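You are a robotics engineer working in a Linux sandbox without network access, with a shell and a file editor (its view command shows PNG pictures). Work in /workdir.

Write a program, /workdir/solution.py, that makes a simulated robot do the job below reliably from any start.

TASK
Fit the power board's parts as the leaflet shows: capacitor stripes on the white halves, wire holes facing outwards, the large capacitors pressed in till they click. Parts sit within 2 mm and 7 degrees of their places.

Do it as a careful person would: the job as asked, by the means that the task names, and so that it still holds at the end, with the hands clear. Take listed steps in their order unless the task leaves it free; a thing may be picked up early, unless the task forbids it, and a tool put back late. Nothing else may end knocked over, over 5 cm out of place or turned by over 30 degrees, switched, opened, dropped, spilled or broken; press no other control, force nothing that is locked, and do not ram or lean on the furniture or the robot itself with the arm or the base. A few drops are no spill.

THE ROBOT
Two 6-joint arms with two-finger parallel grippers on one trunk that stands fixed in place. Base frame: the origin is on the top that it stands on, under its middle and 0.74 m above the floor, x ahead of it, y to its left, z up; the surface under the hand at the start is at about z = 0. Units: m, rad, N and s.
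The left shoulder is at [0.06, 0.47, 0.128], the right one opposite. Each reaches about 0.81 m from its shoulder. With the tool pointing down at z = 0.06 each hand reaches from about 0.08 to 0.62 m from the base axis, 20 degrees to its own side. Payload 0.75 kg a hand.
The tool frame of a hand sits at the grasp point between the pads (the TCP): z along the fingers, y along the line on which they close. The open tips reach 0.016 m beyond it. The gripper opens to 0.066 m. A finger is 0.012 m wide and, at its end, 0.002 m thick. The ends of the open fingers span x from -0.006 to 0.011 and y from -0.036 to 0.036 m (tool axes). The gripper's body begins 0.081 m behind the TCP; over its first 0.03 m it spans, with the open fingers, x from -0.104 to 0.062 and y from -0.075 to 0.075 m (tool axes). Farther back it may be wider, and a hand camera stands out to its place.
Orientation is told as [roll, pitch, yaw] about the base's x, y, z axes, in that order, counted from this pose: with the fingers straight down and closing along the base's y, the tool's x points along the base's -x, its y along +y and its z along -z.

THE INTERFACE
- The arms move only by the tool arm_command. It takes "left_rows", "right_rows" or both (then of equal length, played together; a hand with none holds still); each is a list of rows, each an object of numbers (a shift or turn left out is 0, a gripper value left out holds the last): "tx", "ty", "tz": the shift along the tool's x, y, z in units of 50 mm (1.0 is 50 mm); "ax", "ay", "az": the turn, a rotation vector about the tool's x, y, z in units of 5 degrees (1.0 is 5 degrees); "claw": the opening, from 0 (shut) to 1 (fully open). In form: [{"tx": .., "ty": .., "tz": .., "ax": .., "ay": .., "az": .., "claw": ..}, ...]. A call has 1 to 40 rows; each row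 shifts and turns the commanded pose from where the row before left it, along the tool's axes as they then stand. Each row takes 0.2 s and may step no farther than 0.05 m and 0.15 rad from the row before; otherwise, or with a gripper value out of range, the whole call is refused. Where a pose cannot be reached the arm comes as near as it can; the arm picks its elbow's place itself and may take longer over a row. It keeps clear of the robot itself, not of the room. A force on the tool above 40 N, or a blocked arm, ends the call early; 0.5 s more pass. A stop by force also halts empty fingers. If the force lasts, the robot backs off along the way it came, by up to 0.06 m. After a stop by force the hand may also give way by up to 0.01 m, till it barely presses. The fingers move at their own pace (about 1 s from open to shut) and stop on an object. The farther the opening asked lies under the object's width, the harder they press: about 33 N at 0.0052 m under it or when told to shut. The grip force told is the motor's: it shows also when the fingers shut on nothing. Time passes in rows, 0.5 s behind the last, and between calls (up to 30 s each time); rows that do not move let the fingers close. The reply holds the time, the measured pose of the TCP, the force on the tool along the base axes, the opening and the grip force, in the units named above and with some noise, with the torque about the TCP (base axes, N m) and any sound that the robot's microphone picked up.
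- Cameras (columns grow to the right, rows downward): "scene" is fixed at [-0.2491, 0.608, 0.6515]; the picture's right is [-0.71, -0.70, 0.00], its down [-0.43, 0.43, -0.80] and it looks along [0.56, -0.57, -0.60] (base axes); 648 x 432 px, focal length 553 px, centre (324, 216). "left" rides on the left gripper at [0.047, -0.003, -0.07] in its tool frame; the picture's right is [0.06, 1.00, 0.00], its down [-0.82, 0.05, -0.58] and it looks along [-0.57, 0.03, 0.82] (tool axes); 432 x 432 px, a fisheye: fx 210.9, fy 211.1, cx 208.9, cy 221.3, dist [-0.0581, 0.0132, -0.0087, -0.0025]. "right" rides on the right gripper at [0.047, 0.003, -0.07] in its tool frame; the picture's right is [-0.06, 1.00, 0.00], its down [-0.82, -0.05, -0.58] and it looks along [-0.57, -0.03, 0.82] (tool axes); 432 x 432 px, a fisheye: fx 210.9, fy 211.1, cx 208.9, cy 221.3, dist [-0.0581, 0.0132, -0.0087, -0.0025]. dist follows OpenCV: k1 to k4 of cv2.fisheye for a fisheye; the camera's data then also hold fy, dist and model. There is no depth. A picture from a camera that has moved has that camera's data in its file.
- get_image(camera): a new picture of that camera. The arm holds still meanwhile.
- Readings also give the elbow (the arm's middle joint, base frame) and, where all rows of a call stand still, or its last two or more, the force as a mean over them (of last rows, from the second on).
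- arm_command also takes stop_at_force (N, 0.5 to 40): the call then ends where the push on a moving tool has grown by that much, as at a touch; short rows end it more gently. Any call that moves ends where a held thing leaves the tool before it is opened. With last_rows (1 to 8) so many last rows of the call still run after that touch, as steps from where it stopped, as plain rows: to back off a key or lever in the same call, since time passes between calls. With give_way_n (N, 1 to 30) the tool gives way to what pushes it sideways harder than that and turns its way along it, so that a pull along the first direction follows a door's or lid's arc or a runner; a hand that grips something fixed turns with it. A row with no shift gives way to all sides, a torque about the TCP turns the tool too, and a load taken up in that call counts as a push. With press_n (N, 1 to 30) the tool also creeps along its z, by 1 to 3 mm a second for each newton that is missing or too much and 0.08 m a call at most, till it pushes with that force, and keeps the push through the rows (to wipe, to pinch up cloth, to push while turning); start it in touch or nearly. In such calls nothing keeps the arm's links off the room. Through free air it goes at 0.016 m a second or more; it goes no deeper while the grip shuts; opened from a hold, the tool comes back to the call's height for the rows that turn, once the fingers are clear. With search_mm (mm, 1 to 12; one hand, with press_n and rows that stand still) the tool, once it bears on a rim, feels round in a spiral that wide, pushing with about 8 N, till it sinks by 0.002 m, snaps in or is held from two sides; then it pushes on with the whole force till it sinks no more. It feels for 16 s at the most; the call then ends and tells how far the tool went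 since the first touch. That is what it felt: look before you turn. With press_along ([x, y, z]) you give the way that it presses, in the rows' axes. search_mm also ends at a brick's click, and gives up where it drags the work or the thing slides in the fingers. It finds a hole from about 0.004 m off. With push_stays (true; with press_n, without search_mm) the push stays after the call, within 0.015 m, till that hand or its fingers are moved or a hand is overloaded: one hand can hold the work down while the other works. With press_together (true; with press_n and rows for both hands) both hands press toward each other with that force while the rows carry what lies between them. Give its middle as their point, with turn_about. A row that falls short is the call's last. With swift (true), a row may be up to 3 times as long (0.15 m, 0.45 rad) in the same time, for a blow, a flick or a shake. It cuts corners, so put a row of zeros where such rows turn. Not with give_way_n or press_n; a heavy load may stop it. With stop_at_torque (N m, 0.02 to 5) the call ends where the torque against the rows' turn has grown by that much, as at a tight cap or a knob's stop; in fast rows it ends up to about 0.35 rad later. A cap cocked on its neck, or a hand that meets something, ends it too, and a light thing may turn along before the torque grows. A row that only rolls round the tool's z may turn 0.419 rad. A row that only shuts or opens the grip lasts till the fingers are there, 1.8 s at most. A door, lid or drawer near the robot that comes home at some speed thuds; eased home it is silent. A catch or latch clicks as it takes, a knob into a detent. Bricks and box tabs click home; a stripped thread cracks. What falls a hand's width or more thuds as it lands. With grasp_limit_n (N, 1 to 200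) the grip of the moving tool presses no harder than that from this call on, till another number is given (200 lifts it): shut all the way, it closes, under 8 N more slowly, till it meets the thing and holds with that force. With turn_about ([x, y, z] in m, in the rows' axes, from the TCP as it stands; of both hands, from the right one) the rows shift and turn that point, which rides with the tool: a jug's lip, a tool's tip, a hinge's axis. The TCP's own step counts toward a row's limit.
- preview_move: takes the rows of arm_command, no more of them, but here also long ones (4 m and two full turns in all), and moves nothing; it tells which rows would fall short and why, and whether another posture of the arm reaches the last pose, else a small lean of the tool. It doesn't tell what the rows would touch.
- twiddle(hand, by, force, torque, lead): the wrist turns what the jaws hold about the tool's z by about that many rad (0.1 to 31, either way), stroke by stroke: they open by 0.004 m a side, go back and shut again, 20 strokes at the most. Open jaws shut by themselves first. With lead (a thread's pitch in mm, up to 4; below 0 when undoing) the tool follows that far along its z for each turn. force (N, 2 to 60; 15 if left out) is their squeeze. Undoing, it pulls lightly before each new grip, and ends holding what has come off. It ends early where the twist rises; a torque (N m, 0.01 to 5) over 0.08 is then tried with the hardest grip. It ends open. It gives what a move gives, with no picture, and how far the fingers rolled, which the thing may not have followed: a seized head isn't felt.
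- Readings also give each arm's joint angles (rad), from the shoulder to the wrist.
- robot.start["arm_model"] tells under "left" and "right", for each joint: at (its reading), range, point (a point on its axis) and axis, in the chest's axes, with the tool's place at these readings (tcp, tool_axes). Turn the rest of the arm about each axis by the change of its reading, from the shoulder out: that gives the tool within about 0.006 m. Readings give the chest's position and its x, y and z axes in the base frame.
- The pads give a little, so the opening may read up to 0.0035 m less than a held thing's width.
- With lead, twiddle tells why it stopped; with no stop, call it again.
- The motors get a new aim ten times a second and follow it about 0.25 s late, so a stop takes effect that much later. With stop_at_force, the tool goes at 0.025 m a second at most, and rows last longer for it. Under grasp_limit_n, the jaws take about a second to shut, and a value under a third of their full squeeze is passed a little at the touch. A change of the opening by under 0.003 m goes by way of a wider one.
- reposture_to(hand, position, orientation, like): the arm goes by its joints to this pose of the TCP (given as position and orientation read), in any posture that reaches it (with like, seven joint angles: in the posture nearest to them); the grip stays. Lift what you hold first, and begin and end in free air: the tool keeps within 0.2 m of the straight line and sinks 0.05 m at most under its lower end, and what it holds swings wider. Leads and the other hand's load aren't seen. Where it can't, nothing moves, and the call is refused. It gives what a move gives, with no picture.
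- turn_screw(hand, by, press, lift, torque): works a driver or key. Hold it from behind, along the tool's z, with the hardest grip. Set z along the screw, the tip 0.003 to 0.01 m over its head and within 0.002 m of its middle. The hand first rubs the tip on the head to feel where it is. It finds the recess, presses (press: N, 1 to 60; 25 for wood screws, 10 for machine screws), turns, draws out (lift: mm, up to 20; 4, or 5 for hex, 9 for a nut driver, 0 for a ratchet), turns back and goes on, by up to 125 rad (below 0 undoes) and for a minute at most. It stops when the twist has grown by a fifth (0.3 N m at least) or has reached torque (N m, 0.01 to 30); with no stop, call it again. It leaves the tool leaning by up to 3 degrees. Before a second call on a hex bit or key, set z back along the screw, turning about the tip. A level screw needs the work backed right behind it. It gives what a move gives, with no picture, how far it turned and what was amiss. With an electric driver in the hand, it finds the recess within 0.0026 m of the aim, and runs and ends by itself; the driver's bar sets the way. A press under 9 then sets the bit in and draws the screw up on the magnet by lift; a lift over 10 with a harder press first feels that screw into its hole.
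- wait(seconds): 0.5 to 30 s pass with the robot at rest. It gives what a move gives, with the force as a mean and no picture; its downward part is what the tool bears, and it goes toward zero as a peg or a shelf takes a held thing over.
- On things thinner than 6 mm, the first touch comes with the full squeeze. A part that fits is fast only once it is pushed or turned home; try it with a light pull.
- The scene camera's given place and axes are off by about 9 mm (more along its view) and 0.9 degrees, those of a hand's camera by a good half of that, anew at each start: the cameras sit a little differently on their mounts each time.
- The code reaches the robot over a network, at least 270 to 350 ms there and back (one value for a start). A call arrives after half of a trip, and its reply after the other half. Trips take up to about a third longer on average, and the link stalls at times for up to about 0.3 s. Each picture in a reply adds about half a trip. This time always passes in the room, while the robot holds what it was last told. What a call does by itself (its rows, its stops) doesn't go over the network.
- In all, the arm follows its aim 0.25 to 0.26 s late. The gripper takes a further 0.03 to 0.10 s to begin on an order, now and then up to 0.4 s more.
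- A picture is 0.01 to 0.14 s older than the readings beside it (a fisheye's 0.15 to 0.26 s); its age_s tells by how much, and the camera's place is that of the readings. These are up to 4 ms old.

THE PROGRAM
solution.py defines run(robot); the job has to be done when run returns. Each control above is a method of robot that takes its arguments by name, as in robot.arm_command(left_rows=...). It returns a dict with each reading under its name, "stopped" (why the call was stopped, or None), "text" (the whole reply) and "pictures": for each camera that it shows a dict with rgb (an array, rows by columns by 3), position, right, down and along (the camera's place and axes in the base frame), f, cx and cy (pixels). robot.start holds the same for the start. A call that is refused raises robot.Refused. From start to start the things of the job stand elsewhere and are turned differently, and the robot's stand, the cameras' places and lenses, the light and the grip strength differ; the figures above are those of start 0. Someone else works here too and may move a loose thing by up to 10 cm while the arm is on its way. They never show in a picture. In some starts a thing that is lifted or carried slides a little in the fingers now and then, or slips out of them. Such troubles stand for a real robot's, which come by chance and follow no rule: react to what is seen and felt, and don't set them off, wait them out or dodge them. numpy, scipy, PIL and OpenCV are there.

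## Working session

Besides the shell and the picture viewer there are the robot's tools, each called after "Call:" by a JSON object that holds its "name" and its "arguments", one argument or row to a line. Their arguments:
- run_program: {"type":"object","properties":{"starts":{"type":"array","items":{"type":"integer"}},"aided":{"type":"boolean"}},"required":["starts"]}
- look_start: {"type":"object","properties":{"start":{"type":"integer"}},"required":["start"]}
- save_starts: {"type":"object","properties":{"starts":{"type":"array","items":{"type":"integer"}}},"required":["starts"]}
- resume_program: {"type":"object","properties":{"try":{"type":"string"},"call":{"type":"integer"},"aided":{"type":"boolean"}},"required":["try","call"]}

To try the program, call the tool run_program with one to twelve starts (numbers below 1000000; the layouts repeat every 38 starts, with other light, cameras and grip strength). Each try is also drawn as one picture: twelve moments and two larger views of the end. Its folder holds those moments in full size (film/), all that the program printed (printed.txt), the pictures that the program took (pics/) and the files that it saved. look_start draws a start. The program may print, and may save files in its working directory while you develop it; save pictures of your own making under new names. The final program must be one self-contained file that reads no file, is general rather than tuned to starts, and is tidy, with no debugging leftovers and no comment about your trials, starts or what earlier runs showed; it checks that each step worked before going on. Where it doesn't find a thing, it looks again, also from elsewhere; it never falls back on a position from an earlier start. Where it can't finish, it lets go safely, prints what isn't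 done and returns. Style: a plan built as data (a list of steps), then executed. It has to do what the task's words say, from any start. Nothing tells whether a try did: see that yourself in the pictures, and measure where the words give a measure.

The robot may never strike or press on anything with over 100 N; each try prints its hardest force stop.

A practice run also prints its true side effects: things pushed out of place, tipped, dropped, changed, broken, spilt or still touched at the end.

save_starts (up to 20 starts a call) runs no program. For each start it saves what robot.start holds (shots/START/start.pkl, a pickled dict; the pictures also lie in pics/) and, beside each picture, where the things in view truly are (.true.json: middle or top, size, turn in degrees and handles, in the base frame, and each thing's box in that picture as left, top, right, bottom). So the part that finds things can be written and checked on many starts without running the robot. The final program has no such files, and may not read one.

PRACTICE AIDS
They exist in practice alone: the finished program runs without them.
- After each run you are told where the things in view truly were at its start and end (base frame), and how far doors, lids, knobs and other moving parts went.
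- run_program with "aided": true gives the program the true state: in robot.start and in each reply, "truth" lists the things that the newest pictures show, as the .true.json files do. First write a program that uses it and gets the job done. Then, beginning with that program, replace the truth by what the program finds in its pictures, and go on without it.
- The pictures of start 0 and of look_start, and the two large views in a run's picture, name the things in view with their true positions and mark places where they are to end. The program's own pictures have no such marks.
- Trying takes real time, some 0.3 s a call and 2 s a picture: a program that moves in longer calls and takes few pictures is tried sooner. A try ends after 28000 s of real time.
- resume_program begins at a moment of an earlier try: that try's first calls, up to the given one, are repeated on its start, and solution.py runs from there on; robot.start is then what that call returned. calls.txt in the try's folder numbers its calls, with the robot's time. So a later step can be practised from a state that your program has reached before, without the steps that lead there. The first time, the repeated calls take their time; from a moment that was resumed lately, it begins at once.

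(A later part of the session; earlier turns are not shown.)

```bash
cd /workdir; cat src/72_blocks.py src/70_handling.py
```

```text
# ---------------------------------------------------------------- parts that stick in a block

SWINGS = np.array([46, 38, 30, 22]) * DEG
STEADY = 0.05


def hold_down(angle):
    """The push (N) that keeps a block down while a part in it is tipped. The arm adds to it as the angle grows."""
    return np.interp(abs(angle), (15 * DEG, 40 * DEG), (22, 11))


def rocked(grasp, angle, rise):
    """The tool's pose in a part's upright frame, when it has tipped that part onto an edge under one finger."""
    axis = np.cross(UP, grasp.pose[:3, 1])
    return shift(z=rise + grasp.width / 2 * abs(np.sin(angle))) @ pose(turn(axis * angle)) @ grasp.pose


def straightened(M, width):
    """The pose of a part of this width that leans on an edge, once it is set upright."""
    axis = np.cross(M[:3, 2], UP)
    lean = np.linalg.norm(axis)
    return pose(turn(unit(axis) * np.arcsin(min(lean, 1))) @ M[:3, :3], M[:3, 3] - UP * lean * width / 2)


def brink(block, frame, grasp, angle):
    """The side of a block towards which a part in it is tipped by an angle, and how far that side is."""
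    normals, way = block.normals[0, :4], frame[:3, :3] @ grasp.pose[:3, 1] * np.sign(angle)
    distances = np.maximum(block.offsets[0, :4] - normals @ frame[:3, 3], MM) / np.maximum(normals @ way, 1e-6)
    return distances.argmin(), distances.min()


def rim(block, side):
    """Points on a block, in a row a little within one of its sides."""
    a, b = block.corners[0, [side, side - 1 if side else 3]] - block.normals[0, side] * 0.012 + UP * BLOCK_TOP
    length = np.linalg.norm(b - a)
    return [a + (b - a) * along / length for along in np.linspace(0.015, length - 0.015, int(length / 0.02))]


def block_agreement(flats):
    """How well two flat pictures agree where they show a block."""
    patterns, seen = [tints(140 * rgb, np.full(3, 140.0)) for rgb, _ in flats], flats[0][1] * flats[1][1]
    pink = cv2.dilate(np.maximum(*(likeness(tint, "pink", 1.5) for tint in patterns)), np.ones((7, 7))) > 0.5
    a, b = (np.stack([detail(tint[..., 0], seen), 3 * detail(tint[..., 1], seen)]) for tint in patterns)
    return agreement(a * pink, b * pink)


class Puller(Hands):
    """Gets parts out of a block that would come up with them."""

    def __init__(self, robot):
        super().__init__(robot)
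        self.rockings = []

    def rocked_ways(self, part):
        """The directions in which a part was tipped before."""
        return [way for kind, point, way in self.rockings
                if kind is part.kind and np.linalg.norm(point - part.centre) < 0.05]

    def block_under(self, part):
        """The block in which a part may stand, or None."""
        blocks = (self.blocks[i:i + 1] for i in range(len(self.blocks.corners)))
        stands = abs(part.pose[2, 2]) > (0.55 if self.rocked_ways(part) else 0.88) and part.foot > 0.003
        return next((block for block in blocks if stands and block.gap(speck(part.centre)) < 0.02), None)

    @staticmethod
    def stroke(route, hold, block, side):
        """How hard it is to lever a part out to one side with a hold, and how far it can be tipped there."""
        kind, grasp, frame = route.part.kind, hold.grasp, straightened(route.rest, hold.grasp.width)
        support = brink(block, frame, grasp, side)[1]
        levers = grasp.width / 2 - side * moved(inverse(route.spin), kind.pins) @ grasp.pose[:3, 1]
        load = levers.sum() / (kind.shoulder - moved(grasp.pose, PAD)[2] + 0.007 + 0.6 * grasp.width)
        cost = 2 * load * (1 + load) + (2.5 - support / STEADY) * (support < STEADY)
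        obstacles = route.fixed + route.others
        for angle in SWINGS:
            postures = [hold.arm.reach(frame @ rocked(grasp, side * angle * share, 0.003)) for share in (0, 0.5, 1)]
            if all(q is not None for q in postures) and abs(np.diff(postures, axis=0)).max() < 1:
                if min(clearance(hold.arm, q, hand(grasp.width), obstacles) for q in postures[1:]) > 0.001:
                    return cost + 4 * (SWINGS[0] - angle), side * angle
        return cost + 5, 0.0

    def rocking_hold(self, route, block):
        """The best deep hold for levering a part out, and the angles to which it tips the part in turn."""
        kind, options, before = route.part.kind, [], self.rocked_ways(route.part)
        deepest = max(kind.round * (kind.shoulder - 0.02), 0.0095)
        for arm, grip, lean, flip in itertools.product(self.arms, kind.grips(), (0, 15, -15, 30, -30), (1, -1)):
            grasps = (make_grasp(kind, *grip, lean, flip, deepest + up, 0.0) for up in (0, 0.002, 0.004))
            if hold := next(filter(None, (route.picking(arm, grasp) for grasp in grasps)), None):
                (easier, first), (harder, second) = sorted(self.stroke(route, hold, block, side) for side in (1, -1))
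                way = route.rest[:3, :3] @ hold.grasp.pose[:3, 1]
                cost = 0.6 * hold.cost + easier + 0.3 * harder + 2.5 * sum((way @ other) ** 2 for other in before)
                options.append((cost, hold, [first, second]))
        if not options:
            raise Cramped(f"there is no room to grasp the {kind.name} in its block")
        options.sort(key=lambda option: option[0])
        for _, hold, angles in options[:8]:
            frame = straightened(route.rest, hold.grasp.width)
            if brink(block, frame, hold.grasp, angles[0])[1] > STEADY or self.steadying(hold, block, frame, angles[0]):
                return hold, angles
        return options[0][1:]

    def steadying(self, hold, block, frame, angle):
        """The free hand's poses just over a block, to hold it down if it would tip along, the best first."""
        arm, (side, support) = hold.arm, brink(block, frame, hold.grasp, angle)
        if support > STEADY:
            return []
        tools = [shift(z=up) @ frame @ rocked(hold.grasp, angle * share, 0.003)
                 for share in (0, 0.5, 1) for up in (0, 0.02)]
        postures = [q for q in map(arm.joints, tools) if q is not None] + [arm.at] * bool(self.held(arm))
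        swept = together(together(arm.bodies(q, hand(hold.grasp.width))) for q in postures)
        obstacles = TABLE + POST + HOLDER.at(self.board) + self.foreign + self.solids() + swept
        plans = (self.poking([self.other(arm)], [point + UP * 0.009, point], obstacles, 0.007)
                 for point in rim(block, (side + 2) % 4))
        return sorted((tool for _, (tool, _) in filter(None, plans)),
                      key=lambda tool: tilt_of(tool) - 3 * np.linalg.norm(tool[:3, 3] - frame[:3, 3]))

    @contextmanager
    def pressing(self, arm, tools):
        """Has an arm press on a block for a while, from the first of these poses if there is any."""
        if not tools:
            yield
            return
        self.touch(arm, tools[0], 0.012)
        try:
            arm.bear(20, FINGERTIPS)
            yield
        finally:
            arm.bear(0)
            arm.move([LIFTED @ tools[0]], free=False)

    @staticmethod
    def tip(part, grasp, frame, goal):
        """Tips a part in small steps, pushing its block down and following as it rises. Tells whether it went along."""
        def state():
            now = inverse(frame) @ arm.here() @ inverse(grasp.pose)
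            lean = grasp.pose[:3, 1] @ now[:3, 2]
            return np.arcsin(lean), np.clip(now[2, 3] - grasp.width / 2 * abs(lean), 0, PIN_DEPTH)

        arm = part.holder
        start = state()[0]
        with suppress(Trouble):
            arm.bear(hold_down(start))
            for angle in np.linspace(start, goal, 2 + int(abs(goal - start) / (8 * DEG)))[1:]:
                arm.move([frame @ rocked(grasp, angle, state()[1])], free=False, push=hold_down(angle))
                if angle * goal > 0 and arm.opening > part.width + 0.0035:
                    return False
        if arm.opening < part.width - 0.004:
            raise Trouble(f"the {part.kind.name} slipped out of the fingers")
        return True

    def comes_free(self, part):
        """Lifts a part a little, and tells from two pictures whether its block stays. If not, it is lowered again."""
        arm, flats = part.holder, []
        tool, plane = arm.here(), shift(*self.where(part)[:2, 3], BLOCK_TOP)
        for height in (0.008, 0.019):
            arm.move([shift(z=height) @ tool], step=0.004, free=False, rest=2)
            view, blockers = self.look(arm), self.solids() + part.solids().at(arm.here())
            planes = (blend(np.eye(4), arm.here() @ inverse(tool), share) @ plane for share in (0, 0.5, 1))
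            flats.append([view.flat(M, (80, 80), 1.0, blockers) for M in planes])
        staying, trailing, riding = map(block_agreement, zip(*flats))
        if staying > max(0.43, trailing - 0.05, riding - 0.19) and arm.here()[2, 3] > tool[2, 3] + 0.01:
            return True
        arm.move([shift(z=0.001) @ tool], step=0.004, free=False)
        return False

    def pull_out(self, part, block):
        """Takes a part off a block. Pins that stick are levered out by tipping the part to one side or the other."""
        if part.pose[2, 2] < 0:
            part.pose = part.pose @ shift(z=part.kind.size[2]) @ pose(rx(np.pi))
        route, sunk = Route(self, part), part.foot < BLOCK_TOP - 0.002
        hold, angles = self.rocking_hold(route, block)
        arm, grasp, free = hold.arm, hold.grasp, False
        self.rockings.append((part.kind, part.centre, route.rest[:3, :3] @ grasp.pose[:3, 1]))
        self.seize(hold, part, route.spin)
        frame = straightened(arm.here() @ inverse(grasp.pose), grasp.width)
        try:
            free = not sunk and self.comes_free(part)
            for angle in filter(None, angles * 2):
                if not free:
                    with self.pressing(self.other(arm), self.steadying(hold, block, frame, angle)):
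                        free = self.tip(part, grasp, frame, angle) and self.comes_free(part)
            if not free:
                self.tip(part, grasp, frame, 0.0)
                free = self.comes_free(part)
        finally:
            if not free:
                self.blocks_in_doubt = True
                self.release(part)
        if not free:
            raise Setback(f"the {part.kind.name} sticks in its block")
        arm.move([shift(z=0.03) @ arm.here()])
        self.inspect(part)


# ---------------------------------------------------------------- handling a part

ROLLS = np.array([-135, -45, 45, 135]) * DEG
ROLLING_HAND = column(118, (-145, -84)) + column(84, (-225, -62)) + prism(
    rectangle((-45, 45), (-45, 45), -64), rectangle((-30, 30), (-30, 30), 20))
FINGERTIPS = shift(x=0.005, z=0.016)
POKES = LOOKS + [(tilt, leaning(tilt * DEG, azimuth * DEG) @ pointing((azimuth + roll) * DEG))
                 for tilt in (50, 56) for azimuth in range(0, 360, 10) for roll in (165, 180, 195)]
SHADED = 2.5
SHOVE = 0.035


def meeting_options():
    """Costs, places and turns for two hands that meet, the best first."""
    options = [((swing / 50) ** 2 + (lean / 40) ** 2 + (tip / 25) ** 2 + ((z - 0.1) / 0.07) ** 2 + 8 * dx,
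                np.array([dx, 0, z]), rz(swing * DEG) @ ry(lean * DEG) @ rx(tip * DEG))
               for swing in (0, 20, -20, 40, -40, 60, -60) for lean in (0, 22, -22, 45, -45, 90, -90, 180)
               for tip in (0, 15, -15) for z in (0.1, 0.135, 0.18, 0.25) for dx in (0, 0.04, 0.12)]
    return sorted(options, key=lambda option: option[0])


MEETINGS = meeting_options()


def same_spin(seen, before):
    """A round part's pose, turned about its own axis to lie as near as it can to an earlier one."""
    R = seen[:3, :3].T @ before[:3, :3]
    return seen @ pose(rz(np.arctan2(R[1, 0] - R[0, 1], R[0, 0] + R[1, 1])))


class Hands(Bench):
    """Picks parts up, looks at them in the hand and passes them on."""

    def __init__(self, robot):
        super().__init__(robot)
        self.tried, self.poked = [], []

    @staticmethod
    def where(part):
        return part.holder.here() @ part.pose if part.holder else part.pose

    def spot(self, arm, part):
        """The pose of a part right before the fingers, as this arm's camera sees it."""
        kind, before = part.kind, self.where(part)
        centre, reach = moved(before, kind.middle), 0.01 if part.holder else 0.007
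        view, neighbours = self.look(arm), self.solids(None, part)
        glimpse = Glimpse(view, centre, kind.radius + 0.02, 0.1 * MM, blockers=neighbours, lenience=2)
        doubt = [0.05] * 3 + [0.004] * 3 if part.holder else [0.03, 0.03, 0.1, 0.004, 0.004, 0.0012]
        fits = Fits(kind, [glimpse], before[:3, :3], centre, doubt).shake(8, 0.05, 0.002)
        fits.scan(disc(reach, 0.001) @ glimpse.axes.T, 8).draw(3, 2)
        fits.shake(4, 0.04, 0.001).draw(2, 1.5, 1.2, 1).rank(1, 1)
        if fits.share[0] < 0.25 or np.linalg.norm(fits.centre[0] - centre) > reach + 0.002 * bool(part.holder):
            raise Trouble(f"the {kind.name} does not show where it was")
        return same_spin(fits.pose(), before) if kind.round else fits.pose()

    def close_on(self, hold, part, grasp):
        """Brings a hand's fingers round a part, guided by its camera, and shuts them."""
        arm = hold.arm
        self.travel(arm, arm.reach(self.where(part) @ grasp @ STAND_OFF), hold.opening, rest=2)
        seen = self.spot(arm, part)
        tool = seen @ grasp
        arm.move([tool @ shift(z=-0.028), tool @ shift(z=-0.004)], rest=1, stop_at_force=30)
        arm.move([tool], rest=1)
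        if arm.settle(tool, within(2.5, 1.3, 1)) > 4:
            raise Trouble(f"the fingers did not get round the {part.kind.name}")
        arm.grip(0.0)
        if not -0.0045 < arm.opening - hold.grasp.width < 0.002:
            self.let_go(arm, hold.opening)
            raise Trouble(f"the fingers missed the {part.kind.name}")
        part.pose, part.holder, part.width, part.measured = inverse(arm.here()) @ seen, arm, arm.opening, False
        part.pose = shift(y=-part.centre[1]) @ part.pose

    @staticmethod
    def let_go(arm, opening):
        """Opens the fingers and draws them back."""
        arm.grip(opening)
        arm.move([arm.here() @ STAND_OFF], step=0.02, rest=1)

    def release(self, part):
        """Leaves a held part where it is."""
        arm = part.holder
        arm.bear(0)
        part.pose, part.holder = self.where(part), None
        self.let_go(arm, part.width + 0.008)

    def seize(self, hold, part, spin):
        """Grasps a loose part, and notes that this way has been tried."""
        grasp = spin @ hold.grasp.pose
        self.tried.append(part.pose @ grasp)
        self.close_on(hold, part, grasp)

    def pick(self, hold, part, spin):
        self.seize(hold, part, spin)
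        hold.arm.move([LIFTED @ hold.arm.here()])

    def slide(self, part, view):
        """How far a part has slid in the fingers, across the sight of its hand's camera."""
        glimpse = Glimpse(view, part.centre, part.kind.radius + 0.014, MM, part.holder.here(), lenience=SHADED)
        steps = np.arange(-8, 8.1, 0.25)[:, None] * MM * unit(np.cross(glimpse.axes[:, 2], AXES[1]))
        fits = Fits(part.kind, [glimpse], [part.pose[:3, :3]] * len(steps), part.centre + steps, 1.0).rank(1.2, 1)
        return np.linalg.norm(fits.centre[0] - part.centre) if fits.share[0] > 0.1 else np.inf

    def meeting(self, giver, relative, fit):
        """Postures for both arms in which the taker's tool has this pose in the giver's, and which fit accepts."""
        taker, a, b = self.other(giver), UP, relative[:3, 2]
        across = unit(a - b)
        down = unit(a + b + 1e-3 * np.cross(across, AXES[0] + AXES[1] / 3))
        own = np.stack([np.cross(across, down), across, down], 1)
        ideal = np.diag([-giver.sign, giver.sign, -1.0]) @ own.T
        ground = np.array([max(self.board[0, 3] - 0.125, 0.1), 0, 0])
        scenery, best = self.scenery(), (np.inf, None)
        for cost, place, turned in MEETINGS:
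            if cost >= best[0]:
                break
            tool = pose(turned @ ideal, ground + place)
            mine = giver.joints(tool)
            theirs = None if mine is None else taker.reach(tool @ relative)
            if theirs is not None:
                cost += strain(theirs) + fit(mine, theirs, scenery)
                best = min(best, (cost, (mine, theirs)), key=lambda option: option[0])
        if not np.isfinite(best[0]):
            raise Trouble("the hands find no place to meet")
        return best[1]

    def inspect(self, part):
        """Measures how a part sits in the fingers, from the other camera's views of it as the wrist rolls."""
        giver, kind = part.holder, part.kind
        taker = self.other(giver)
        R = ry((140, 115, 150)[part.troubles % 3] * DEG)
        relative = pose(R, UP * part.centre[2] - R @ (SIGHT * 0.12 + taker.mount[:3, 3]))

        def fit(mine, theirs, scenery):
            if np.any(mine[:5] < EASY_LOW[:5]) or np.any(mine[:5] > EASY_HIGH[:5]):
                return np.inf
            rolling = ROLLING_HAND + part.solids()
            room = min(clearance(giver, mine, rolling, scenery), clearance(taker, theirs, hand(FULL_OPENING), scenery))
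            return strain(np.r_[mine[:5], 0]) if room > 0.012 else np.inf

        mine, theirs = self.meeting(giver, relative, fit)
        rolls = (ROLLS + (0, 25, -25)[part.troubles % 3] * DEG)[::1 if giver.at[5] < 0 else -1]
        self.travel(giver, np.r_[mine[:5], rolls[0]], rest=2)
        self.travel(taker, theirs, FULL_OPENING, rest=2)
        glimpses = [Glimpse(self.look(giver), part.centre, kind.radius + 0.02, 0.15 * MM, giver.here(), lenience=2)]
        for roll in rolls:
            if roll != rolls[0]:
                giver.follow(giver.joint_line(giver.at, np.r_[giver.at[:5], roll]), rest=2)
            view = self.look(taker)
            glimpses.append(Glimpse(view, part.centre, kind.radius + 0.022, 0.15 * MM, giver.here(), True, lenience=2))
        fits = fit_held(kind, glimpses, part.pose)
        if fits.share[0] < 0.2:
            raise Trouble(f"the {kind.name} does not show in the fingers")
        part.pose, part.measured = fits.pose(), True

    def hand_over(self, hold, part, spin):
        giver, taker, grasp = part.holder, hold.arm, spin @ hold.grasp.pose
        relative = part.pose @ grasp

        def fit(mine, theirs, scenery):
            tool = giver.tool(mine)
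            back, away = taker.reach(tool @ relative @ STAND_OFF), giver.reach(tool @ STAND_OFF)
            if back is None or away is None or giver.reach(tool) is None:
                return np.inf
            carried = self.carried(giver), hand(hold.opening)
            room = min(clearance(giver, mine, carried[0], scenery), clearance(taker, theirs, carried[1], scenery),
                       clearance(giver, away, carried[0], scenery), clearance(taker, back, carried[1], scenery))
            return strain(mine) if room > 0.012 else np.inf

        self.travel(giver, self.meeting(giver, relative, fit)[0], rest=1)
        if self.slide(part, self.look(giver)) > 0.002:
            self.inspect(part)
            return
        self.close_on(hold, part, grasp)
        part.passes += 1
        self.let_go(giver, giver.opening + 0.01)

    def put_down(self, part):
        """Lays a held part on a free place of the table."""
        arm, options = part.holder, []
        load, things = self.carried(arm, part.width + 0.008), self.scenery()[1:] + arm.base
        for x, y in itertools.product(np.arange(0.1, 0.45, 0.05), np.arange(0.05, 0.45, 0.05) * SIDE[arm.side]):
            room = column(20, (0, 30)).at(shift(x, y)).gap(things)
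            for tilt, R in LOOKS if room > 0.01 else ():
                depth, own = (-solids.at(pose(R)).bounds[0][:, 2].min() for solids in (load, part.solids()))
                options.append((tilt / 45 + (depth - own) / 0.003 - room / 0.02, pose(R, (x, y, depth + 0.0015))))
        for _, tool in sorted(options, key=lambda option: option[0]):
            postures = [arm.reach(M, part.width + 0.008) for M in (LIFTED @ tool, tool, tool @ STAND_OFF)]
            if all(q is not None and clearance(arm, q, load, things) > 0.008 for q in postures):
                self.travel(arm, postures[0])
                arm.move([tool], rest=1, free=False)
                self.release(part)
                return
        raise Trouble(f"no free place for the {part.kind.name}")

    @staticmethod
    def poking(arms, points, obstacles, room=0.002):
        """An arm, and its tool's poses that bring the shut fingertips to these points, or None."""
        options = []
        for arm, (tilt, R) in itertools.product(arms, POKES):
            tools = [pose(R, point) @ inverse(FINGERTIPS) for point in points]
            postures = [arm.reach(M) for M in [LIFTED @ tools[0]] + tools]
            if all(q is not None for q in postures):
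                cost = tilt / 15 + strain(postures[1]) + 0.1 * effort(arm.at, postures[0])
                options.append((cost, arm, tools, postures))
        for _, arm, tools, postures in sorted(options, key=lambda option: option[0]):
            if all(clearance(arm, q, hand(0.0), obstacles) > room for q in postures):
                return arm, tools
        return None

    def touch(self, arm, tool, depth):
        """Brings shut fingers to a pose above something, and lowers them by so much or till they meet it."""
        self.travel(arm, arm.reach(LIFTED @ tool), 0.0)
        arm.move([tool], rest=1)
        arm.settle(tool, within(3, 1, 1.5))
        arm.sink(FINGERTIPS, (tool @ FINGERTIPS)[2, 3] - depth)

    def shove(self, part):
        """Pushes a part that can't be grasped where it lies to where it has more room."""
        scenery, solids = self.scenery(part), part.solids()
        things, shoulder = scenery[1:] + together(arm.base for arm in self.arms), self.nearest_arm(part.centre).shoulder

        def promise(way):
            radius = np.linalg.norm((part.centre + way * SHOVE - shoulder)[:2])
            room = min(solids.at(shift(*way * SHOVE + UP * 0.003)).gap(things), 0.02)
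            return 40 * room - 12 * abs(radius - np.clip(radius, 0.2, 0.45))

        options = []
        for way in ROUND[::2, :, 0]:
            behind = ((part.centre - solids.corners) @ way).max() + 0.012
            start = (part.centre - way * behind) * [1, 1, 0] + UP * (max(part.foot, 0) + 0.005)
            if plan := self.poking(self.arms, [start, start + way * (SHOVE + 0.01)], scenery):
                repeats = sum(np.linalg.norm(start - point) < 0.012 for point in self.poked)
                merit = self.graspability(part, shift(*way * SHOVE) @ part.pose) + promise(way) - 2 * repeats
                options.append((merit, start, way, *plan))
        if not options:
            raise Cramped(f"there is no way to get at the {part.kind.name}")
        _, start, way, arm, tools = max(options, key=lambda option: option[0])
        self.poked.append(start)
        self.travel(arm, arm.reach(LIFTED @ tools[0]), 0.0)
        arm.move(tools + [shift(*-way * 0.008) @ LIFTED @ tools[1]], step=0.006, stop_at_force=25)
        part.pose = shift(*way * SHOVE) @ part.pose

    def graspability(self, part, elsewhere):
        """How many ways there would be to grasp a part in another pose, on a log scale."""
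        now, part.pose = part.pose, elsewhere
        holds = Route(self, part).starts()
        part.pose = now
        return np.log1p(len(holds))
```

```bash
cd /workdir; cat src/62_bench.py src/65_grasps.py
```

```text
# ---------------------------------------------------------------- looking round

# Yaw, pitch and roll (degrees), distance and aim beside the board's middle (m), for the right arm.
CALIBRATION_POSES = [(150, 20, 0, 0.09, 0, -0.04), (110, -10, 15, 0.11, 0, 0.02), (70, 25, -20, 0.1, -0.02, -0.04),
                     (30, -15, 20, 0.09, 0.02, 0), (0, 10, 0, 0.13, 0, -0.03), (20, 30, 10, 0.08, 0, -0.05),
                     (-80, 0, 35, 0.1, 0, -0.03)]
# Points that spread over each arm's half of the table, for the left arm.
SURVEY_POINTS = [(0.34, 0.08), (0.48, 0.08), (0.48, 0.24), (0.48, 0.4), (0.34, 0.42), (0.34, 0.24),
                 (0.2, 0.36), (0.2, 0.22), (0.06, 0.24), (0.12, 0.08)]
WORK_AREA = box((-50, 680), (-440, 565), (-10, 100))


class Bench(Cell):
    """Finds the board, the fixtures and the parts."""

    def __init__(self, robot):
        super().__init__(robot)
        self.calibration, self.pattern, self.board_in_doubt = None, None, False
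        self.blocks, self.foreign, self.blocks_in_doubt = Solids(), Solids(), True
        self.survey_shifts = itertools.cycle([(0, 0), (0.06, -0.06), (-0.05, 0.06)])

    @property
    def board(self):
        return self.calibration.board

    def move_board(self, board):
        """Notes a new pose of the board, with its holder and the parts in it."""
        for part in self.parts:
            if part.fitted:
                part.pose = board @ inverse(self.board) @ part.pose
        self.calibration.board = board
        self.screens = HOLDER.at(board) + self.blocks + self.foreign
        self.fixtures = self.screens + BEYOND

    def track_board(self, view):
        """Makes sure from a hand's picture that the board is where it was, and follows small shifts."""
        held = self.solids(view.arm).at(view.arm.here())
        board, agreed = self.pattern.refine(view, self.board, self.solids() + held)
        if agreed < 0.52:
            self.board_in_doubt = True
            raise Trouble("the board does not show where it was")
        self.move_board(board)

    def find_board(self):
        """Looks for the board anew, from above and from changing sides."""
        arm, views = next(arm for arm in self.arms[::-1] if not self.held(arm)), []
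        for _ in range(4):
            before = self.board
            view = self.look_at(arm, before[:3, 3], 0.21, views)
            if view:
                views.append(view)
                board, agreed = self.pattern.search(view, before, self.solids())
                if agreed > 0.4:
                    self.move_board(board)
                    if agreed > 0.52 and apart(before, board)[0] < 0.01:
                        self.board_in_doubt = False
                        return
        raise Trouble("the board was not found again")

    def board_aims(self):
        """Points at which to look for the board, the likeliest first."""
        if self.calibration:
            return [self.board[:3, 3]] * 4
        guesses = board_guesses(View(self.robot.get_image(camera="scene")["pictures"]["scene"]))
        return [M[:3, 3] for M in guesses[:1]] + [(x, y, BOARD_TOP) for x in (0.25, 0.36) for y in (0, 0.12, -0.12)]

    def sight_board(self, arm):
        """Takes pictures till one shows the board's holes."""
        aims, shun = self.board_aims(), []
        for _ in range(10):
            view = self.look_at(arm, aims[0], 0.19, shun) if aims else None
            guesses = board_guesses(view) if view else []
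            for guess in guesses:
                calibration = self.calibration or Calibration(self.arms, guess)
                if calibration.add(view, 0.06 if self.calibration else 0.02):
                    self.calibration = calibration
                    return
            aims, shun = [M[:3, 3] for M in guesses[:1]] + aims[1:], shun[-1:] + [view] * bool(view)
        raise Trouble(f"the {arm.side} camera did not find the board")

    def calibration_postures(self, arm):
        """Postures that show the board from many sides. The tool leans where the board is far."""
        for yaw, pitch, roll, distance, dx, dy in CALIBRATION_POSES:
            for lean in (0, 8, 16, 24):
                R = rx(arm.sign * lean * DEG) @ pointing(arm.sign * yaw * DEG, pitch * DEG, arm.sign * roll * DEG)
                point = self.board[:3, 3] + (dx, arm.sign * dy, 0) - R @ ry(-27 * DEG) @ UP * distance
                q = arm.reach(pose(R, np.maximum(point, (-1, -1, 0.085))))
                if q is not None and clearance(arm, q, self.carried(arm), self.scenery()) > -0.006:
                    yield q
                    break

    def calibrate(self):
        """Learns the board's pose and the arms' errors from views of the board."""
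        for arm in self.arms:
            self.park(arm)
        for arm in self.arms:
            self.sight_board(arm)
            count = 1
            for q in self.calibration_postures(arm):
                self.travel(arm, q, rest=3)
                count += self.calibration.add(self.look(arm), 0.03 if count < 2 else 0.014)
            self.park(arm)
            if count < 3:
                raise Trouble(f"the {arm.side} camera saw too little of the board")
        self.pattern = BoardPattern(self.calibration.views(), self.board)

    def floors_at(self, point):
        """The heights on which a part may lie at a point: none where it can't be one of this job's."""
        here = speck(point)
        plate = column(110, (-128, 0)) + box((-250, 0), (-106, 106), (-128, 0))
        mounts = column(62, (0, 90)) + together(plate.at(shift(*arm.shoulder)) for arm in self.arms)
        if WORK_AREA.gap(here) > 0 or (self.foreign + mounts).gap(here) < -0.002:
            return []
        rooms = {BLOCK_TOP: self.blocks.gap(here), BOARD_TOP: HOLDER.at(self.board).gap(here)}
        beneath = [height for height, room in rooms.items() if room < (0.018 if height == BLOCK_TOP else 0.012)]
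        reach = abs(moved(inverse(self.board), point)[:2]) - (0.1, 0.05)
        return beneath if reach.max() < 0 else [0.0] + beneath

    def pictures_of(self, points, distance):
        views = [self.look_at(self.nearest_arm((x, y, 0)), (x, y, 0), distance) for x, y in points]
        return [view for view in views if view]

    def survey(self):
        """Looks over the whole table for the fixtures and the loose parts, from other places each time."""
        views, points = [], np.add(SURVEY_POINTS, next(self.survey_shifts))
        for arm in self.arms:
            views += self.pictures_of(points * (1, SIDE[arm.side]), 0.24)
            self.park(arm)
        if self.blocks_in_doubt:
            found = zip(find_fixtures(views), (self.blocks, self.foreign))
            self.blocks, self.foreign = (max(pair, key=lambda solids: len(solids.corners)) for pair in found)
            self.blocks_in_doubt = False
            self.move_board(self.board)
            for view in views:
                view.block(self.screens)
        holder = HOLDER.at(self.board)
        self.renew(views, list(KINDS), lambda point: holder.gap(speck(point)) > -0.002)

    def search(self, name, point):
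        """Looks round a point for the parts that look like one kind."""
        steps = np.array([(0, 0), (0.08, 0), (0, 0.08), (-0.08, 0), (0, -0.08)])
        views = self.pictures_of(np.clip(point[:2] + steps, (0.05, -0.4), (0.55, 0.5)), 0.2)
        self.renew(views, alike(name), lambda other: np.linalg.norm((other - point)[:2]) < 0.18)

    def renew(self, views, names, covered):
        """Replaces the loose parts of these kinds in a region by those that the pictures show."""
        self.parts = [part for part in self.parts
                      if not (part.loose and part.kind.name in names and covered(part.centre))]
        known, holder = self.solids(), HOLDER.at(self.board)
        wanted = Counter(name for name, *_ in LEAFLET if name in names) - Counter(
            part.kind.name for part in self.parts if part.certainty > SURE)

        def floors_at(point):
            return covered(point) and known.gap(speck(point)) > 0 and self.floors_at(point)

        for part in find_parts(views, {name: wanted[name] for name in names}, floors_at, known + holder + self.foreign):
            if part.certainty > SURE or holder.gap(speck(part.centre)) > -0.002:
                self.parts.append(part)

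    def examine(self, part):
        """Takes a close look at what may be a part, and notes what is there instead of it."""
        self.parts.remove(part)
        neighbours, point = self.solids(), part.centre
        self.parts.append(part)
        views = []
        for _ in range(2):
            views += filter(None, [self.look_at(self.nearest_arm(point), point, 0.14, views)])
        self.parts.remove(part)
        if views:
            found = identify(views, point, alike(part.kind.name), self.floors_at(point) or [0.0], neighbours)
            fitted = together(other.solids() for other in self.parts if other.fitted)
            if found.certainty > SURE and found.solids().gap(fitted) > -0.004:
                found.odds = {found.kind.name: found.certainty}
                self.parts.append(found)
                return found
        return None

    def locate(self, name, wanted):
        """A loose part of a kind of which so many are left: one on the board, else the leftmost. Looks ever wider."""
        def precedence(part):
            return HOLDER.at(self.board).gap(speck(part.centre)) < 0, part.centre[1]

        lost = []
        for widen in (lambda: [self.search(name, point) for point in lost], self.survey, None):
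            while hopes := sorted((part for part in self.parts if part.loose and part.odds.get(name, 0) > FAINT),
                                  key=lambda part: -part.odds[name]):
                part = max([part for part in hopes[:wanted] if part.odds[name] > SURE] or hopes[:1], key=precedence)
                found = self.examine(part)
                if found and found.kind.name == name:
                    return found
                if not found and part.certainty > SURE:
                    lost.append(part.centre)
            if widen:
                widen()
        raise Setback(f"no {name} was found")


# ---------------------------------------------------------------- ways to hold a part

STAND_OFF = shift(z=-0.04)
LIFTED = shift(z=0.046)
PAD_POINTS = np.array([(x, 0, z) for x in (1, 5, 9) for z in (15, 11, 7, 3, -1, -5)]) * MM


@dataclass(eq=False)
class Grasp:
    """The tool's pose in a part's frame, the part's width between the pads, and how poor a hold that is."""
    pose: np.ndarray
    width: float
    cost: float = 0.0
    plain: bool = False
    made: bool = False

    @cached_property
    def shut(self):
        return hand(self.width).at(self.pose)

    @cached_property
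    def ajar(self):
        return hand(self.width + 0.009).at(self.pose)


def make_grasp(kind, spin, aside, lean, flip, height, back):
    """Fingers that close along a spin of the part's x, lean about that line, and stop short of a point in it."""
    across, side, _ = rz(spin * DEG).T
    width, depth = kind.size[:2] if kind.round else abs(np.array([across, side])) @ kind.size
    along = -np.cos(lean * DEG) * UP - np.sin(lean * DEG) * side
    R = np.stack([np.cross(flip * across, along), flip * across, along], 1)
    G = pose(R, UP * height + side * aside - along * back - R @ PAD)
    pad = moved(G, PAD_POINTS)
    touching = (abs(pad @ side) < (0.005 if kind.round else depth / 2)) & (pad[:, 2] > 0) & (pad[:, 2] < kind.shoulder)
    cost = 1 - touching.mean() + back / (0.005 if kind.round else 0.02) + max(height - 0.012, 0) / 0.05
    return Grasp(G, width, cost, plain=spin % 90 == 0 and lean % 45 == 0)


@lru_cache(maxsize=1)
def grasps_of(kind):
    """Ways to hold a kind of part. Each is a list of grasps that reach less and less far over it."""
    margin = min(0.005, kind.shoulder - 0.0112)
    heights = np.linspace(margin, kind.shoulder - margin, max(3, 2 + int(kind.shoulder / 0.015)))
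    return [[make_grasp(kind, *grip, lean, flip, height, back * MM) for back in (0, 1.2, 2.4, 3.6)]
            for grip in kind.grips() for lean in range(-180, 180, 15) for flip in (1, -1) for height in heights]


def tilt_of(tool):
    return np.arccos(np.clip(-tool[2, 2], -1, 1))


def crowding(room, enough):
    """The cost of having less than enough room."""
    return 2 * max(0.0, 1 - room / enough) ** 2


def strain(q):
    """The cost of a posture that is near the end of a joint's range."""
    return 0.5 * (np.maximum(0, 1 - np.minimum(q - EASY_LOW, EASY_HIGH - q) / 0.25) ** 2).sum()


@dataclass
class Hold:
    """An arm's grasp in a chain from hand to hand, with the cost so far."""
    cost: float
    arm: Arm
    grasp: Grasp
    before: "Hold" = None
    opening: float = 0.0

    def chain(self):
        return (self.before.chain() if self.before else []) + [self]


class Route:
    """Finds the holds, from hand to hand, that bring a part from where it is to its place."""

    def __init__(self, cell, part, goals=()):
        self.cell, self.part = cell, part
        self.passing, self.least_room = 3.0 + 1.5 * part.passes, 0.001 + 0.0015 * min(part.troubles, 2)
        self.fixed = TABLE + POST + cell.fixtures + together(other.solids() for other in cell.parts if other.fitted)
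        self.others = together(other.solids() for other in cell.parts if other.loose and other is not part)
        self.spin = np.eye(4)
        if part.kind.round:
            closing = part.pose[1, :3] if part.holder else np.cross(part.pose[2, :3], UP)
            self.spin = pose(rz(np.arctan2(closing[1], closing[0])))
        self.goals = [goal @ self.spin for goal in goals]
        self.rest = shift(z=-part.foot * (abs(part.foot) < 0.004)) @ part.pose @ self.spin

    def picking(self, arm, grasp):
        """The hold that picks the part up in this way, or None."""
        tool = self.rest @ grasp.pose
        if tilt_of(tool) > 55 * DEG or fingers(grasp.width + 0.007).at(tool).bounds[0][:, 2].min() < 0.0012:
            return None
        postures = [arm.reach(M, grasp.width + 0.009) for M in (tool, tool @ STAND_OFF, LIFTED @ tool)]
        if any(q is None for q in postures):
            return None
        cost = grasp.cost + 0.8 * (tilt_of(tool) / (45 * DEG)) ** 2 + strain(postures[0])
        tried = (apart(M, tool) for M in self.cell.tried)
        cost += 2 * sum(distance < 0.03 and angle < 25 * DEG for distance, angle in tried)
        options = []
        for margin, penalty in ((0.006, 0), (0.003, 0.5)):
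            opening = grasp.width + 2 * margin
            front = arm.bodies(postures[0], hand(opening))[0]
            firm, loose = front.gap(self.fixed[1:] + arm.base), front.gap(self.others)
            firm = min(firm, *(arm.leeway(q, opening) - 0.001 for q in postures))
            if firm > 0.0008 and loose > -0.003:
                total = cost + penalty + crowding(firm, 0.003) + crowding(loose, 0.003)
                options.append(Hold(total, arm, grasp, None, opening))
            if min(firm, loose) > 0.003:
                break
        return min(options, key=lambda hold: hold.cost, default=None)

    def placing(self, arm, grasp):
        """The cost of fitting the part with this grasp, and the part's pose for it. A grasp once made may be worse."""
        options = [(np.inf, None)]
        for goal in self.goals:
            tool = shift(z=0.003 * grasp.made) @ goal @ grasp.pose
            q = arm.reach(tool) if tilt_of(tool) < (48 + 7 * grasp.made) * DEG else None
            if q is not None and all(arm.reach(M) is not None for M in (LIFTED @ tool, tool @ STAND_OFF)):
                room = clearance(arm, q, hand(grasp.width + 0.005), self.fixed + self.others)
                if room > 0.0005:
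                    cost = 3.5 * (tilt_of(tool) / (45 * DEG)) ** 2 + crowding(room, 0.004) + strain(q)
                    options.append((cost, goal @ inverse(self.spin)))
        return min(options, key=lambda option: option[0])

    def starts(self):
        """The holds to begin with, the best first."""
        if self.part.holder:
            arm = self.part.holder
            return [Hold(0.0, arm, Grasp(inverse(self.part.pose @ self.spin), arm.opening + MM, made=True))]
        holds = [next(filter(None, (self.picking(arm, grasp) for grasp in grasps)), None)
                 for arm in self.cell.arms for grasps in grasps_of(self.part.kind)]
        return sorted(filter(None, holds), key=lambda hold: hold.cost)

    def passed(self, holds, arm, grasp):
        """The hold that takes the part over from the best of these holds, or None."""
        best = None
        for hold in holds:
            cost = hold.cost + self.passing + grasp.cost
            if best and cost >= best.cost:
                break
            parallel = hold.grasp.pose[:3, 2] @ grasp.pose[:3, 2]
            if hold.arm is not arm and parallel < 0.3:
                room = hold.grasp.shut.gap(grasp.ajar)
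                room = room if room < self.least_room else min(room, hold.grasp.ajar.gap(grasp.shut))
                cost += crowding(room, 0.006) + parallel ** 2
                if room > self.least_room and (not best or cost < best.cost):
                    best = Hold(cost, arm, grasp, hold, grasp.width + 0.009)
        return best

    def find(self):
        """The cheapest chain of up to three holds, or an empty one."""
        holds, grasps = self.starts(), [grasps[0] for grasps in grasps_of(self.part.kind)]
        cost, best = min(((hold.cost + self.placing(hold.arm, hold.grasp)[0], hold) for hold in holds),
                         key=lambda option: option[0], default=(np.inf, None))
        ends = None
        for passes in (1, 2):
            if not holds or cost < holds[0].cost + self.passing + 0.5:
                break
            ends = ends or sorted(((self.placing(arm, grasp)[0] + grasp.cost, arm, grasp)
                                   for arm in self.cell.arms for grasp in grasps), key=lambda end: end[0])
            for rest, arm, grasp in ends:
                last = self.passed([hold for hold in holds if hold.cost + self.passing + rest < cost], arm, grasp)
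                if last and last.cost - grasp.cost + rest < cost:
                    cost, best = last.cost - grasp.cost + rest, last
            if passes == 1 and cost > holds[0].cost + 2 * self.passing + 1:
                holds = [self.passed(holds[:60], arm, grasp)
                         for arm in self.cell.arms for grasp in grasps if grasp.plain]
                holds = sorted(filter(None, holds), key=lambda hold: hold.cost)
            else:
                break
        return best.chain() if np.isfinite(cost) else []
```

```bash
cd /workdir; cat src/15_solids.py src/60_cell.py; cat dev/dry6.py dev/dry.py
```

```text
# ---------------------------------------------------------------- solids

class Solids:
    """Convex bodies, each given by its corners and its faces' outward normals."""

    FAR = 0.06

    def __init__(self, corners=np.zeros((0, 16, 3)), normals=np.zeros((0, 10, 3))):
        self.corners, self.normals = corners, normals

    def __add__(self, other):
        return Solids(np.concatenate([self.corners, other.corners]), np.concatenate([self.normals, other.normals]))

    def __getitem__(self, index):
        return Solids(self.corners[index], self.normals[index])

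    def at(self, M):
        return Solids(moved(M, self.corners), self.normals @ M[:3, :3].T)

    @cached_property
    def bounds(self):
        return self.corners.min(1), self.corners.max(1)

    @cached_property
    def offsets(self):
        return (self.normals @ self.corners.transpose(0, 2, 1)).max(2)

    def gap(self, other):
        """The least room between these bodies and those, never overrated; below 0 they overlap."""
        (low, high), (other_low, other_high) = self.bounds, other.bounds
        room = np.maximum(low[:, None] - other_high, other_low - high[:, None]).max(2)
        i, j = np.nonzero(room < self.FAR)
        if not len(i):
            return self.FAR
        room = room[i, j]
        for a, m, b, n in ((self, i, other, j), (other, j, self, i)):
            beyond = (a.normals[m] @ b.corners[n].transpose(0, 2, 1)).min(2) - a.offsets[m]
            room = np.maximum(room, beyond.max(1))
        return min(room.min(), self.FAR)

    def in_cone(self, eye, along, slope):
        """Those of the bodies that may show in a cone of sight."""
        low, high = self.bounds
        way, radius = (low + high) / 2 - eye, np.linalg.norm(high - low, axis=1) / 2
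        ahead = way @ along
        return self[np.linalg.norm(way - ahead[:, None] * along, axis=1) < ahead * slope + radius * np.hypot(1, slope)]

    def first_hit(self, eye, directions):
        """How far rays from the eye go till they meet a body."""
        first = np.full(len(directions), np.inf)
        for normals, offsets in zip(self.normals, self.offsets):
            slope = normals @ directions.T
            ahead = (offsets - normals @ eye)[:, None] / np.where(abs(slope) < 1e-9, 1e-9, slope)
            enter, leave = np.where(slope <= -1e-9, ahead, 0).max(0), np.where(slope > -1e-9, ahead, np.inf).min(0)
            first = np.where(enter < leave, np.minimum(enter, first), first)
        return first


def prism(bottom, top):
    """The body between two polygons of four or eight corners (mm)."""
    bottom, top = np.array(bottom) * MM, np.array(top) * MM
    corners = np.vstack([bottom, top])
    sides = np.cross(np.roll(top, 1, 0) - bottom, np.roll(bottom, 1, 0) - top)
    ends = [np.cross(p[len(p) // 2] - p[0], p[-1] - p[1]) for p in (bottom, top)]
    normals = unit(np.vstack([sides, *ends]))
    on_faces = np.vstack([(bottom + top) / 2, bottom.mean(0), top.mean(0)])
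    normals *= np.sign(((on_faces - corners.mean(0)) * normals).sum(1))[:, None]
    return Solids(np.resize(corners, (1, 16, 3)), np.resize(normals, (1, 10, 3)))


def rectangle(x, y, z):
    return [(x[0], y[0], z), (x[1], y[0], z), (x[1], y[1], z), (x[0], y[1], z)]


def box(x, y, z):
    """A box from its spans in mm."""
    return prism(rectangle(x, y, z[0]), rectangle(x, y, z[1]))


def column(radius, z):
    """An eight-sided body round a cylinder on the z axis (mm)."""
    angles = (np.arange(8) + 0.5) * np.pi / 4
    ring = np.c_[np.cos(angles), np.sin(angles), 0 * angles] * radius * 1.05
    return prism(ring + UP * z[0], ring + UP * z[1])


def together(solids):
    return sum(solids, Solids())



# ---------------------------------------------------------------- the two arms in the room

def leaning(tilt, azimuth):
    """The turn that tips the upright by tilt towards an azimuth."""
    return rz(azimuth) @ ry(tilt) @ rz(-azimuth)


SIGHT = ry(-10 * DEG) @ UP
LOOKS = [(tilt, leaning(tilt * DEG, azimuth * DEG) @ pointing(yaw * DEG))
         for tilt in (0, 15, 30, 45) for azimuth in range(0, 360 if tilt else 1, 45) for yaw in range(0, 360, 45)]
UNSEEN = (prism(rectangle((430, 800), (-800, 300), 0), rectangle((625, 800), (-800, 300), 270))
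          + box((-100, 900), (-500, 600), (0, 55)))


class Cell:
    """Both arms, and what is known of the things around them."""

    def __init__(self, robot):
        self.robot, self.arms = robot, []
        self.arms += [Arm(side, robot, self.arms) for side in SIDE]
        self.fixtures, self.screens = UNSEEN + BEYOND, Solids()
        self.parts = []

    def other(self, arm):
        return self.arms[1 - self.arms.index(arm)]

    def held(self, *arms):
        """The part that one of these arms holds, or None."""
        return next((part for part in self.parts if part.holder in arms), None)

    def solids(self, holder=None, without=None):
        """The parts that an arm holds, or else those that no arm holds."""
        return together(part.solids() for part in self.parts if part.holder is holder and part is not without)

    def scenery(self, without=None):
        return TABLE + POST + self.fixtures + self.solids(None, without)

    def carried(self, arm, opening=0.0):
        return hand(max(opening, arm.opening)) + self.solids(arm)

    def body(self, arm):
        return together(arm.bodies(arm.at, self.carried(arm))) + arm.base

    def look(self, arm):
        """A picture from an arm's camera, with the robot and the fixtures known to block its sight."""
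        view, other = arm.look(), self.other(arm)
        view.block((fingers(arm.opening) + PALM[[0, 2, 3]]).at(arm.here()) + arm.bodies(arm.at, Solids())[1])
        view.block(together(other.bodies(other.at, hand(other.opening))) + arm.base + other.base + POST + self.screens)
        return view

    def go(self, arm, goal, opening=None, rest=0):
        """Takes an arm to a posture if there is a clear way, and tells whether there was."""
        obstacles = self.scenery() + self.body(self.other(arm))
        cramped = opening and min(clearance(arm, arm.at, self.carried(arm, opening), obstacles),
                                  arm.leeway(arm.at, opening)) < 0.003
        early = None if cramped else opening
        way = find_way(arm, goal, arm.opening if early is None else early, self.carried(arm, early or 0.0), obstacles)
        if way:
            arm.follow(way, early, rest)
            if arm.aim_guessed:
                arm.take_aim(arm.aim)
            if cramped:
                arm.grip(opening)
        return bool(way)

    def travel(self, arm, goal, opening=None, rest=0):
        """Takes an arm to a posture by a clear way. The other one makes room, unless it holds a part."""
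        if goal is None:
            raise Trouble(f"the {arm.side} arm does not reach far enough")
        other = self.other(arm)
        stays = self.held(other) or self.is_parked(other)
        room = clearance(arm, goal, self.carried(arm, opening or 0.0), self.body(other))
        if (stays or room > 0.05) and self.go(arm, goal, opening, rest):
            return
        self.park(arm if stays else other)
        if not self.go(arm, goal, opening, rest):
            raise Trouble(f"no clear way for the {arm.side} arm")

    @staticmethod
    def parking(arm):
        return arm.joints(pose(pointing(), (0.27, 0.37 * SIDE[arm.side], 0.2)))

    def is_parked(self, arm):
        return effort(arm.at, self.parking(arm)) < 0.2

    def park(self, arm):
        for mover in (arm, self.other(arm), arm):
            if not self.is_parked(arm) and not self.is_parked(mover):
                self.go(mover, self.parking(mover))
        if not self.is_parked(arm):
            raise Trouble(f"no clear way back for the {arm.side} arm")

    def viewpoints(self, arm, target, distance, shun=()):
        """Free postures that show a point to an arm's camera from above, but unlike the shunned views."""
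        options, before = [], [unit(target - view.pose[:3, 3]) for view in shun]
        for tilt, R in LOOKS:
            sight = R @ SIGHT
            q = arm.reach(pose(R, target - sight * distance - R @ arm.mount[:3, 3]), FULL_OPENING)
            if q is not None:
                alike = sum(max(0.0, 45 - np.arccos(min(sight @ d, 1.0)) / DEG) for d in before)
                options.append((effort(arm.at, q) + 3 * np.arccos(-sight[2]) ** 2 + 0.02 * tilt + 0.15 * alike, q))
        scenery, carried = self.scenery(), self.carried(arm, FULL_OPENING)
        for _, q in sorted(options, key=lambda option: option[0]):
            if clearance(arm, q, carried, scenery) > 0.012:
                yield q

    def look_at(self, arm, target, distance, shun=()):
        """A picture of a point from about that far, taken with the fingers wide open, or None."""
        for farther in (1, 1.3):
            for q in self.viewpoints(arm, np.array(target), distance * farther, shun):
                self.travel(arm, q, FULL_OPENING, rest=2)
                return self.look(arm)
        return None

    def nearest_arm(self, point):
        return min(self.arms, key=lambda arm: np.linalg.norm(arm.shoulder - point))
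from dry5 import *
for s in sys.argv[1:]:
    job=replay(s)
    for p in job.parts:
        if p.kind.name=="heat sink" and s=="025_start4" and p.centre[1]<-0.2: p.pose=pose(rz(6*DEG),(0.277,-0.236,0.012))
    if s=="024_start35": job.parts=[p for p in job.parts if np.linalg.norm(p.centre[:2]-(0.405,-0.184))>0.03]+[Part(KINDS["heat sink"],pose(rz(-29*DEG),(0.394,-0.188,0.012)))]
    if s in ("025_start4","024_start35"):
        job.parts=[p for p in job.parts if p.kind.name=="heat sink" and p.centre[1]<-0.15 and p.centre[0]<0.5]
        for pl in job.places[:11]: o=Part(KINDS[pl.name],pl.poses(job.board)[0]); o.fitted=True; job.parts.append(o)
    for p in [p for p in job.parts if p.loose]:
        b=job.block_under(p)
        if not b: continue
        t0=time.process_time()
        route=Route(job,p)
        try: h,an=job.rocking_hold(route,b)
        except Trouble as e: print(s,p.kind.name,e); continue
        a=h.arm; rest=p.pose; tool=route.rest@h.grasp.pose; a.at=a.reach(tool); a.opening=h.grasp.width
        p.holder=a; p.pose=inverse(tool)@rest; frame=straightened(tool@inverse(h.grasp.pose),h.grasp.width); out=[]
        for ang in an[:2]:
            side,sup=brink(b,frame,h.grasp,ang)
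            M=(job.steadying(h,b,frame,ang)+[None])[0]; w=None
            if M is not None:
                o=job.other(a); w=find_way(o,o.reach(LIFTED@M),0.0,hand(0.066),job.scenery()+job.body(a))
            out.append('%d sup %.0f %s'%(round(ang/DEG),sup/MM,'' if sup>STEADY else 'NONE' if M is None else '%s t%.0f %s'%(((M@FINGERTIPS)[:3,3]/MM).round(),tilt_of(M)/DEG,bool(w))))
        print(s,p.kind.name,(rest[:2,3]/MM).round(),a.side,' | '.join(out),'cpu %.1f'%(time.process_time()-t0),flush=True)
        p.holder=None; p.pose=rest; a.at=job.parking(a); a.opening=0.066
from lib import *
import time
class Fake:
    class Refused(Exception): pass
    def __init__(s,start): s.start=start
    def reposture_to(s,**k): raise s.Refused()
def world(s):
    start=pickle.load(open(f'/workdir/shots/{s}/start.pkl','rb')); job=Job(Fake(start)); T=truth(s)
    for a in job.arms: a.at=a.aim=job.parking(a)
    b=[t for t in T if 'holder' in t['name']]
    b=b[0] if b else dict(centre=[0.28,0,0],yaw=-90)
    yaw=(b['yaw']+180)%180-180
    job.calibration=Calibration(job.arms,pose(rz(yaw*DEG),(*b['centre'][:2],BOARD_TOP)))
    job.blocks=together(box(*[(-x*500,x*500) for x in t['size'][:2]],(0,12)).at(pose(rz(t['yaw']*DEG),(*t['centre'][:2],0))) for t in T if 'parts block' in t['name'])
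    job.move_board(job.board); rng=np.random.default_rng(s)
    for t in T:
        if t['name'] in KINDS and t['centre'][1]>-0.44:
            k=KINDS[t['name']]; R=rz(t['yaw']*DEG)
            if t['tilt']>45:
                h=t['foot_top_z'][1]-t['foot_top_z'][0]
                R=R@(rx(rng.choice([-1,1])*np.pi/2) if k.round or abs(h-k.size[1])<abs(h-k.size[0]) else ry(np.pi/2))
            floor=0.006 if t['tilt']<20 and t['foot_top_z'][0]>0.003 else 0.012 if t['foot_top_z'][0]>0.009 else 0
            c=np.array([*t['centre'][:2],floor+k.lowest(R[None])[0]])
            job.parts.append(Part(k,pose(R,c-R@k.middle)))
    return job
if __name__=='__main__':
  for s in map(int,sys.argv[1:]):
    job=world(s); out=[]; t0=time.process_time()
    for place in job.places:
        ps=[p for p in job.parts if p.loose and p.kind.name==place.name]
        if not ps: out.append('-'); continue
        p=max(ps,key=lambda p:p.centre[1]); arm=job.nearest_arm(p.centre)
        vp=[next(job.viewpoints(arm,p.centre,d),None) is not None for d in (0.14,0.182)]
        route=Route(job,p,place.poses(job.board)); tag=''
        if (b:=job.block_under(p)):
            try: h,an=job.rocking_hold(Route(job,p),b); tag='W%s'%[round(a/DEG) for a in an]
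            except Trouble as e: tag='W!!'
        ch=route.find()
        if not ch: tag+='NONE(%d) %s %s'%(len(route.starts()),p.kind.name,(p.centre/MM).round())
        else:
            h=ch[0]; q=h.arm.reach(route.rest@h.grasp.pose@STAND_OFF); w=find_way(h.arm,q,h.opening,hand(h.opening),job.scenery()+job.body(job.other(h.arm)))
            tag+='%d:%.0f'%(len(ch),ch[-1].cost)+('' if w else 'NOWAY')
        if not any(vp): tag+='NOVIEW'
        out.append(tag); p.fitted=True; p.pose=place.poses(job.board)[0]
    print(s,*out,'cpu %.0f'%(time.process_time()-t0),flush=True)
```

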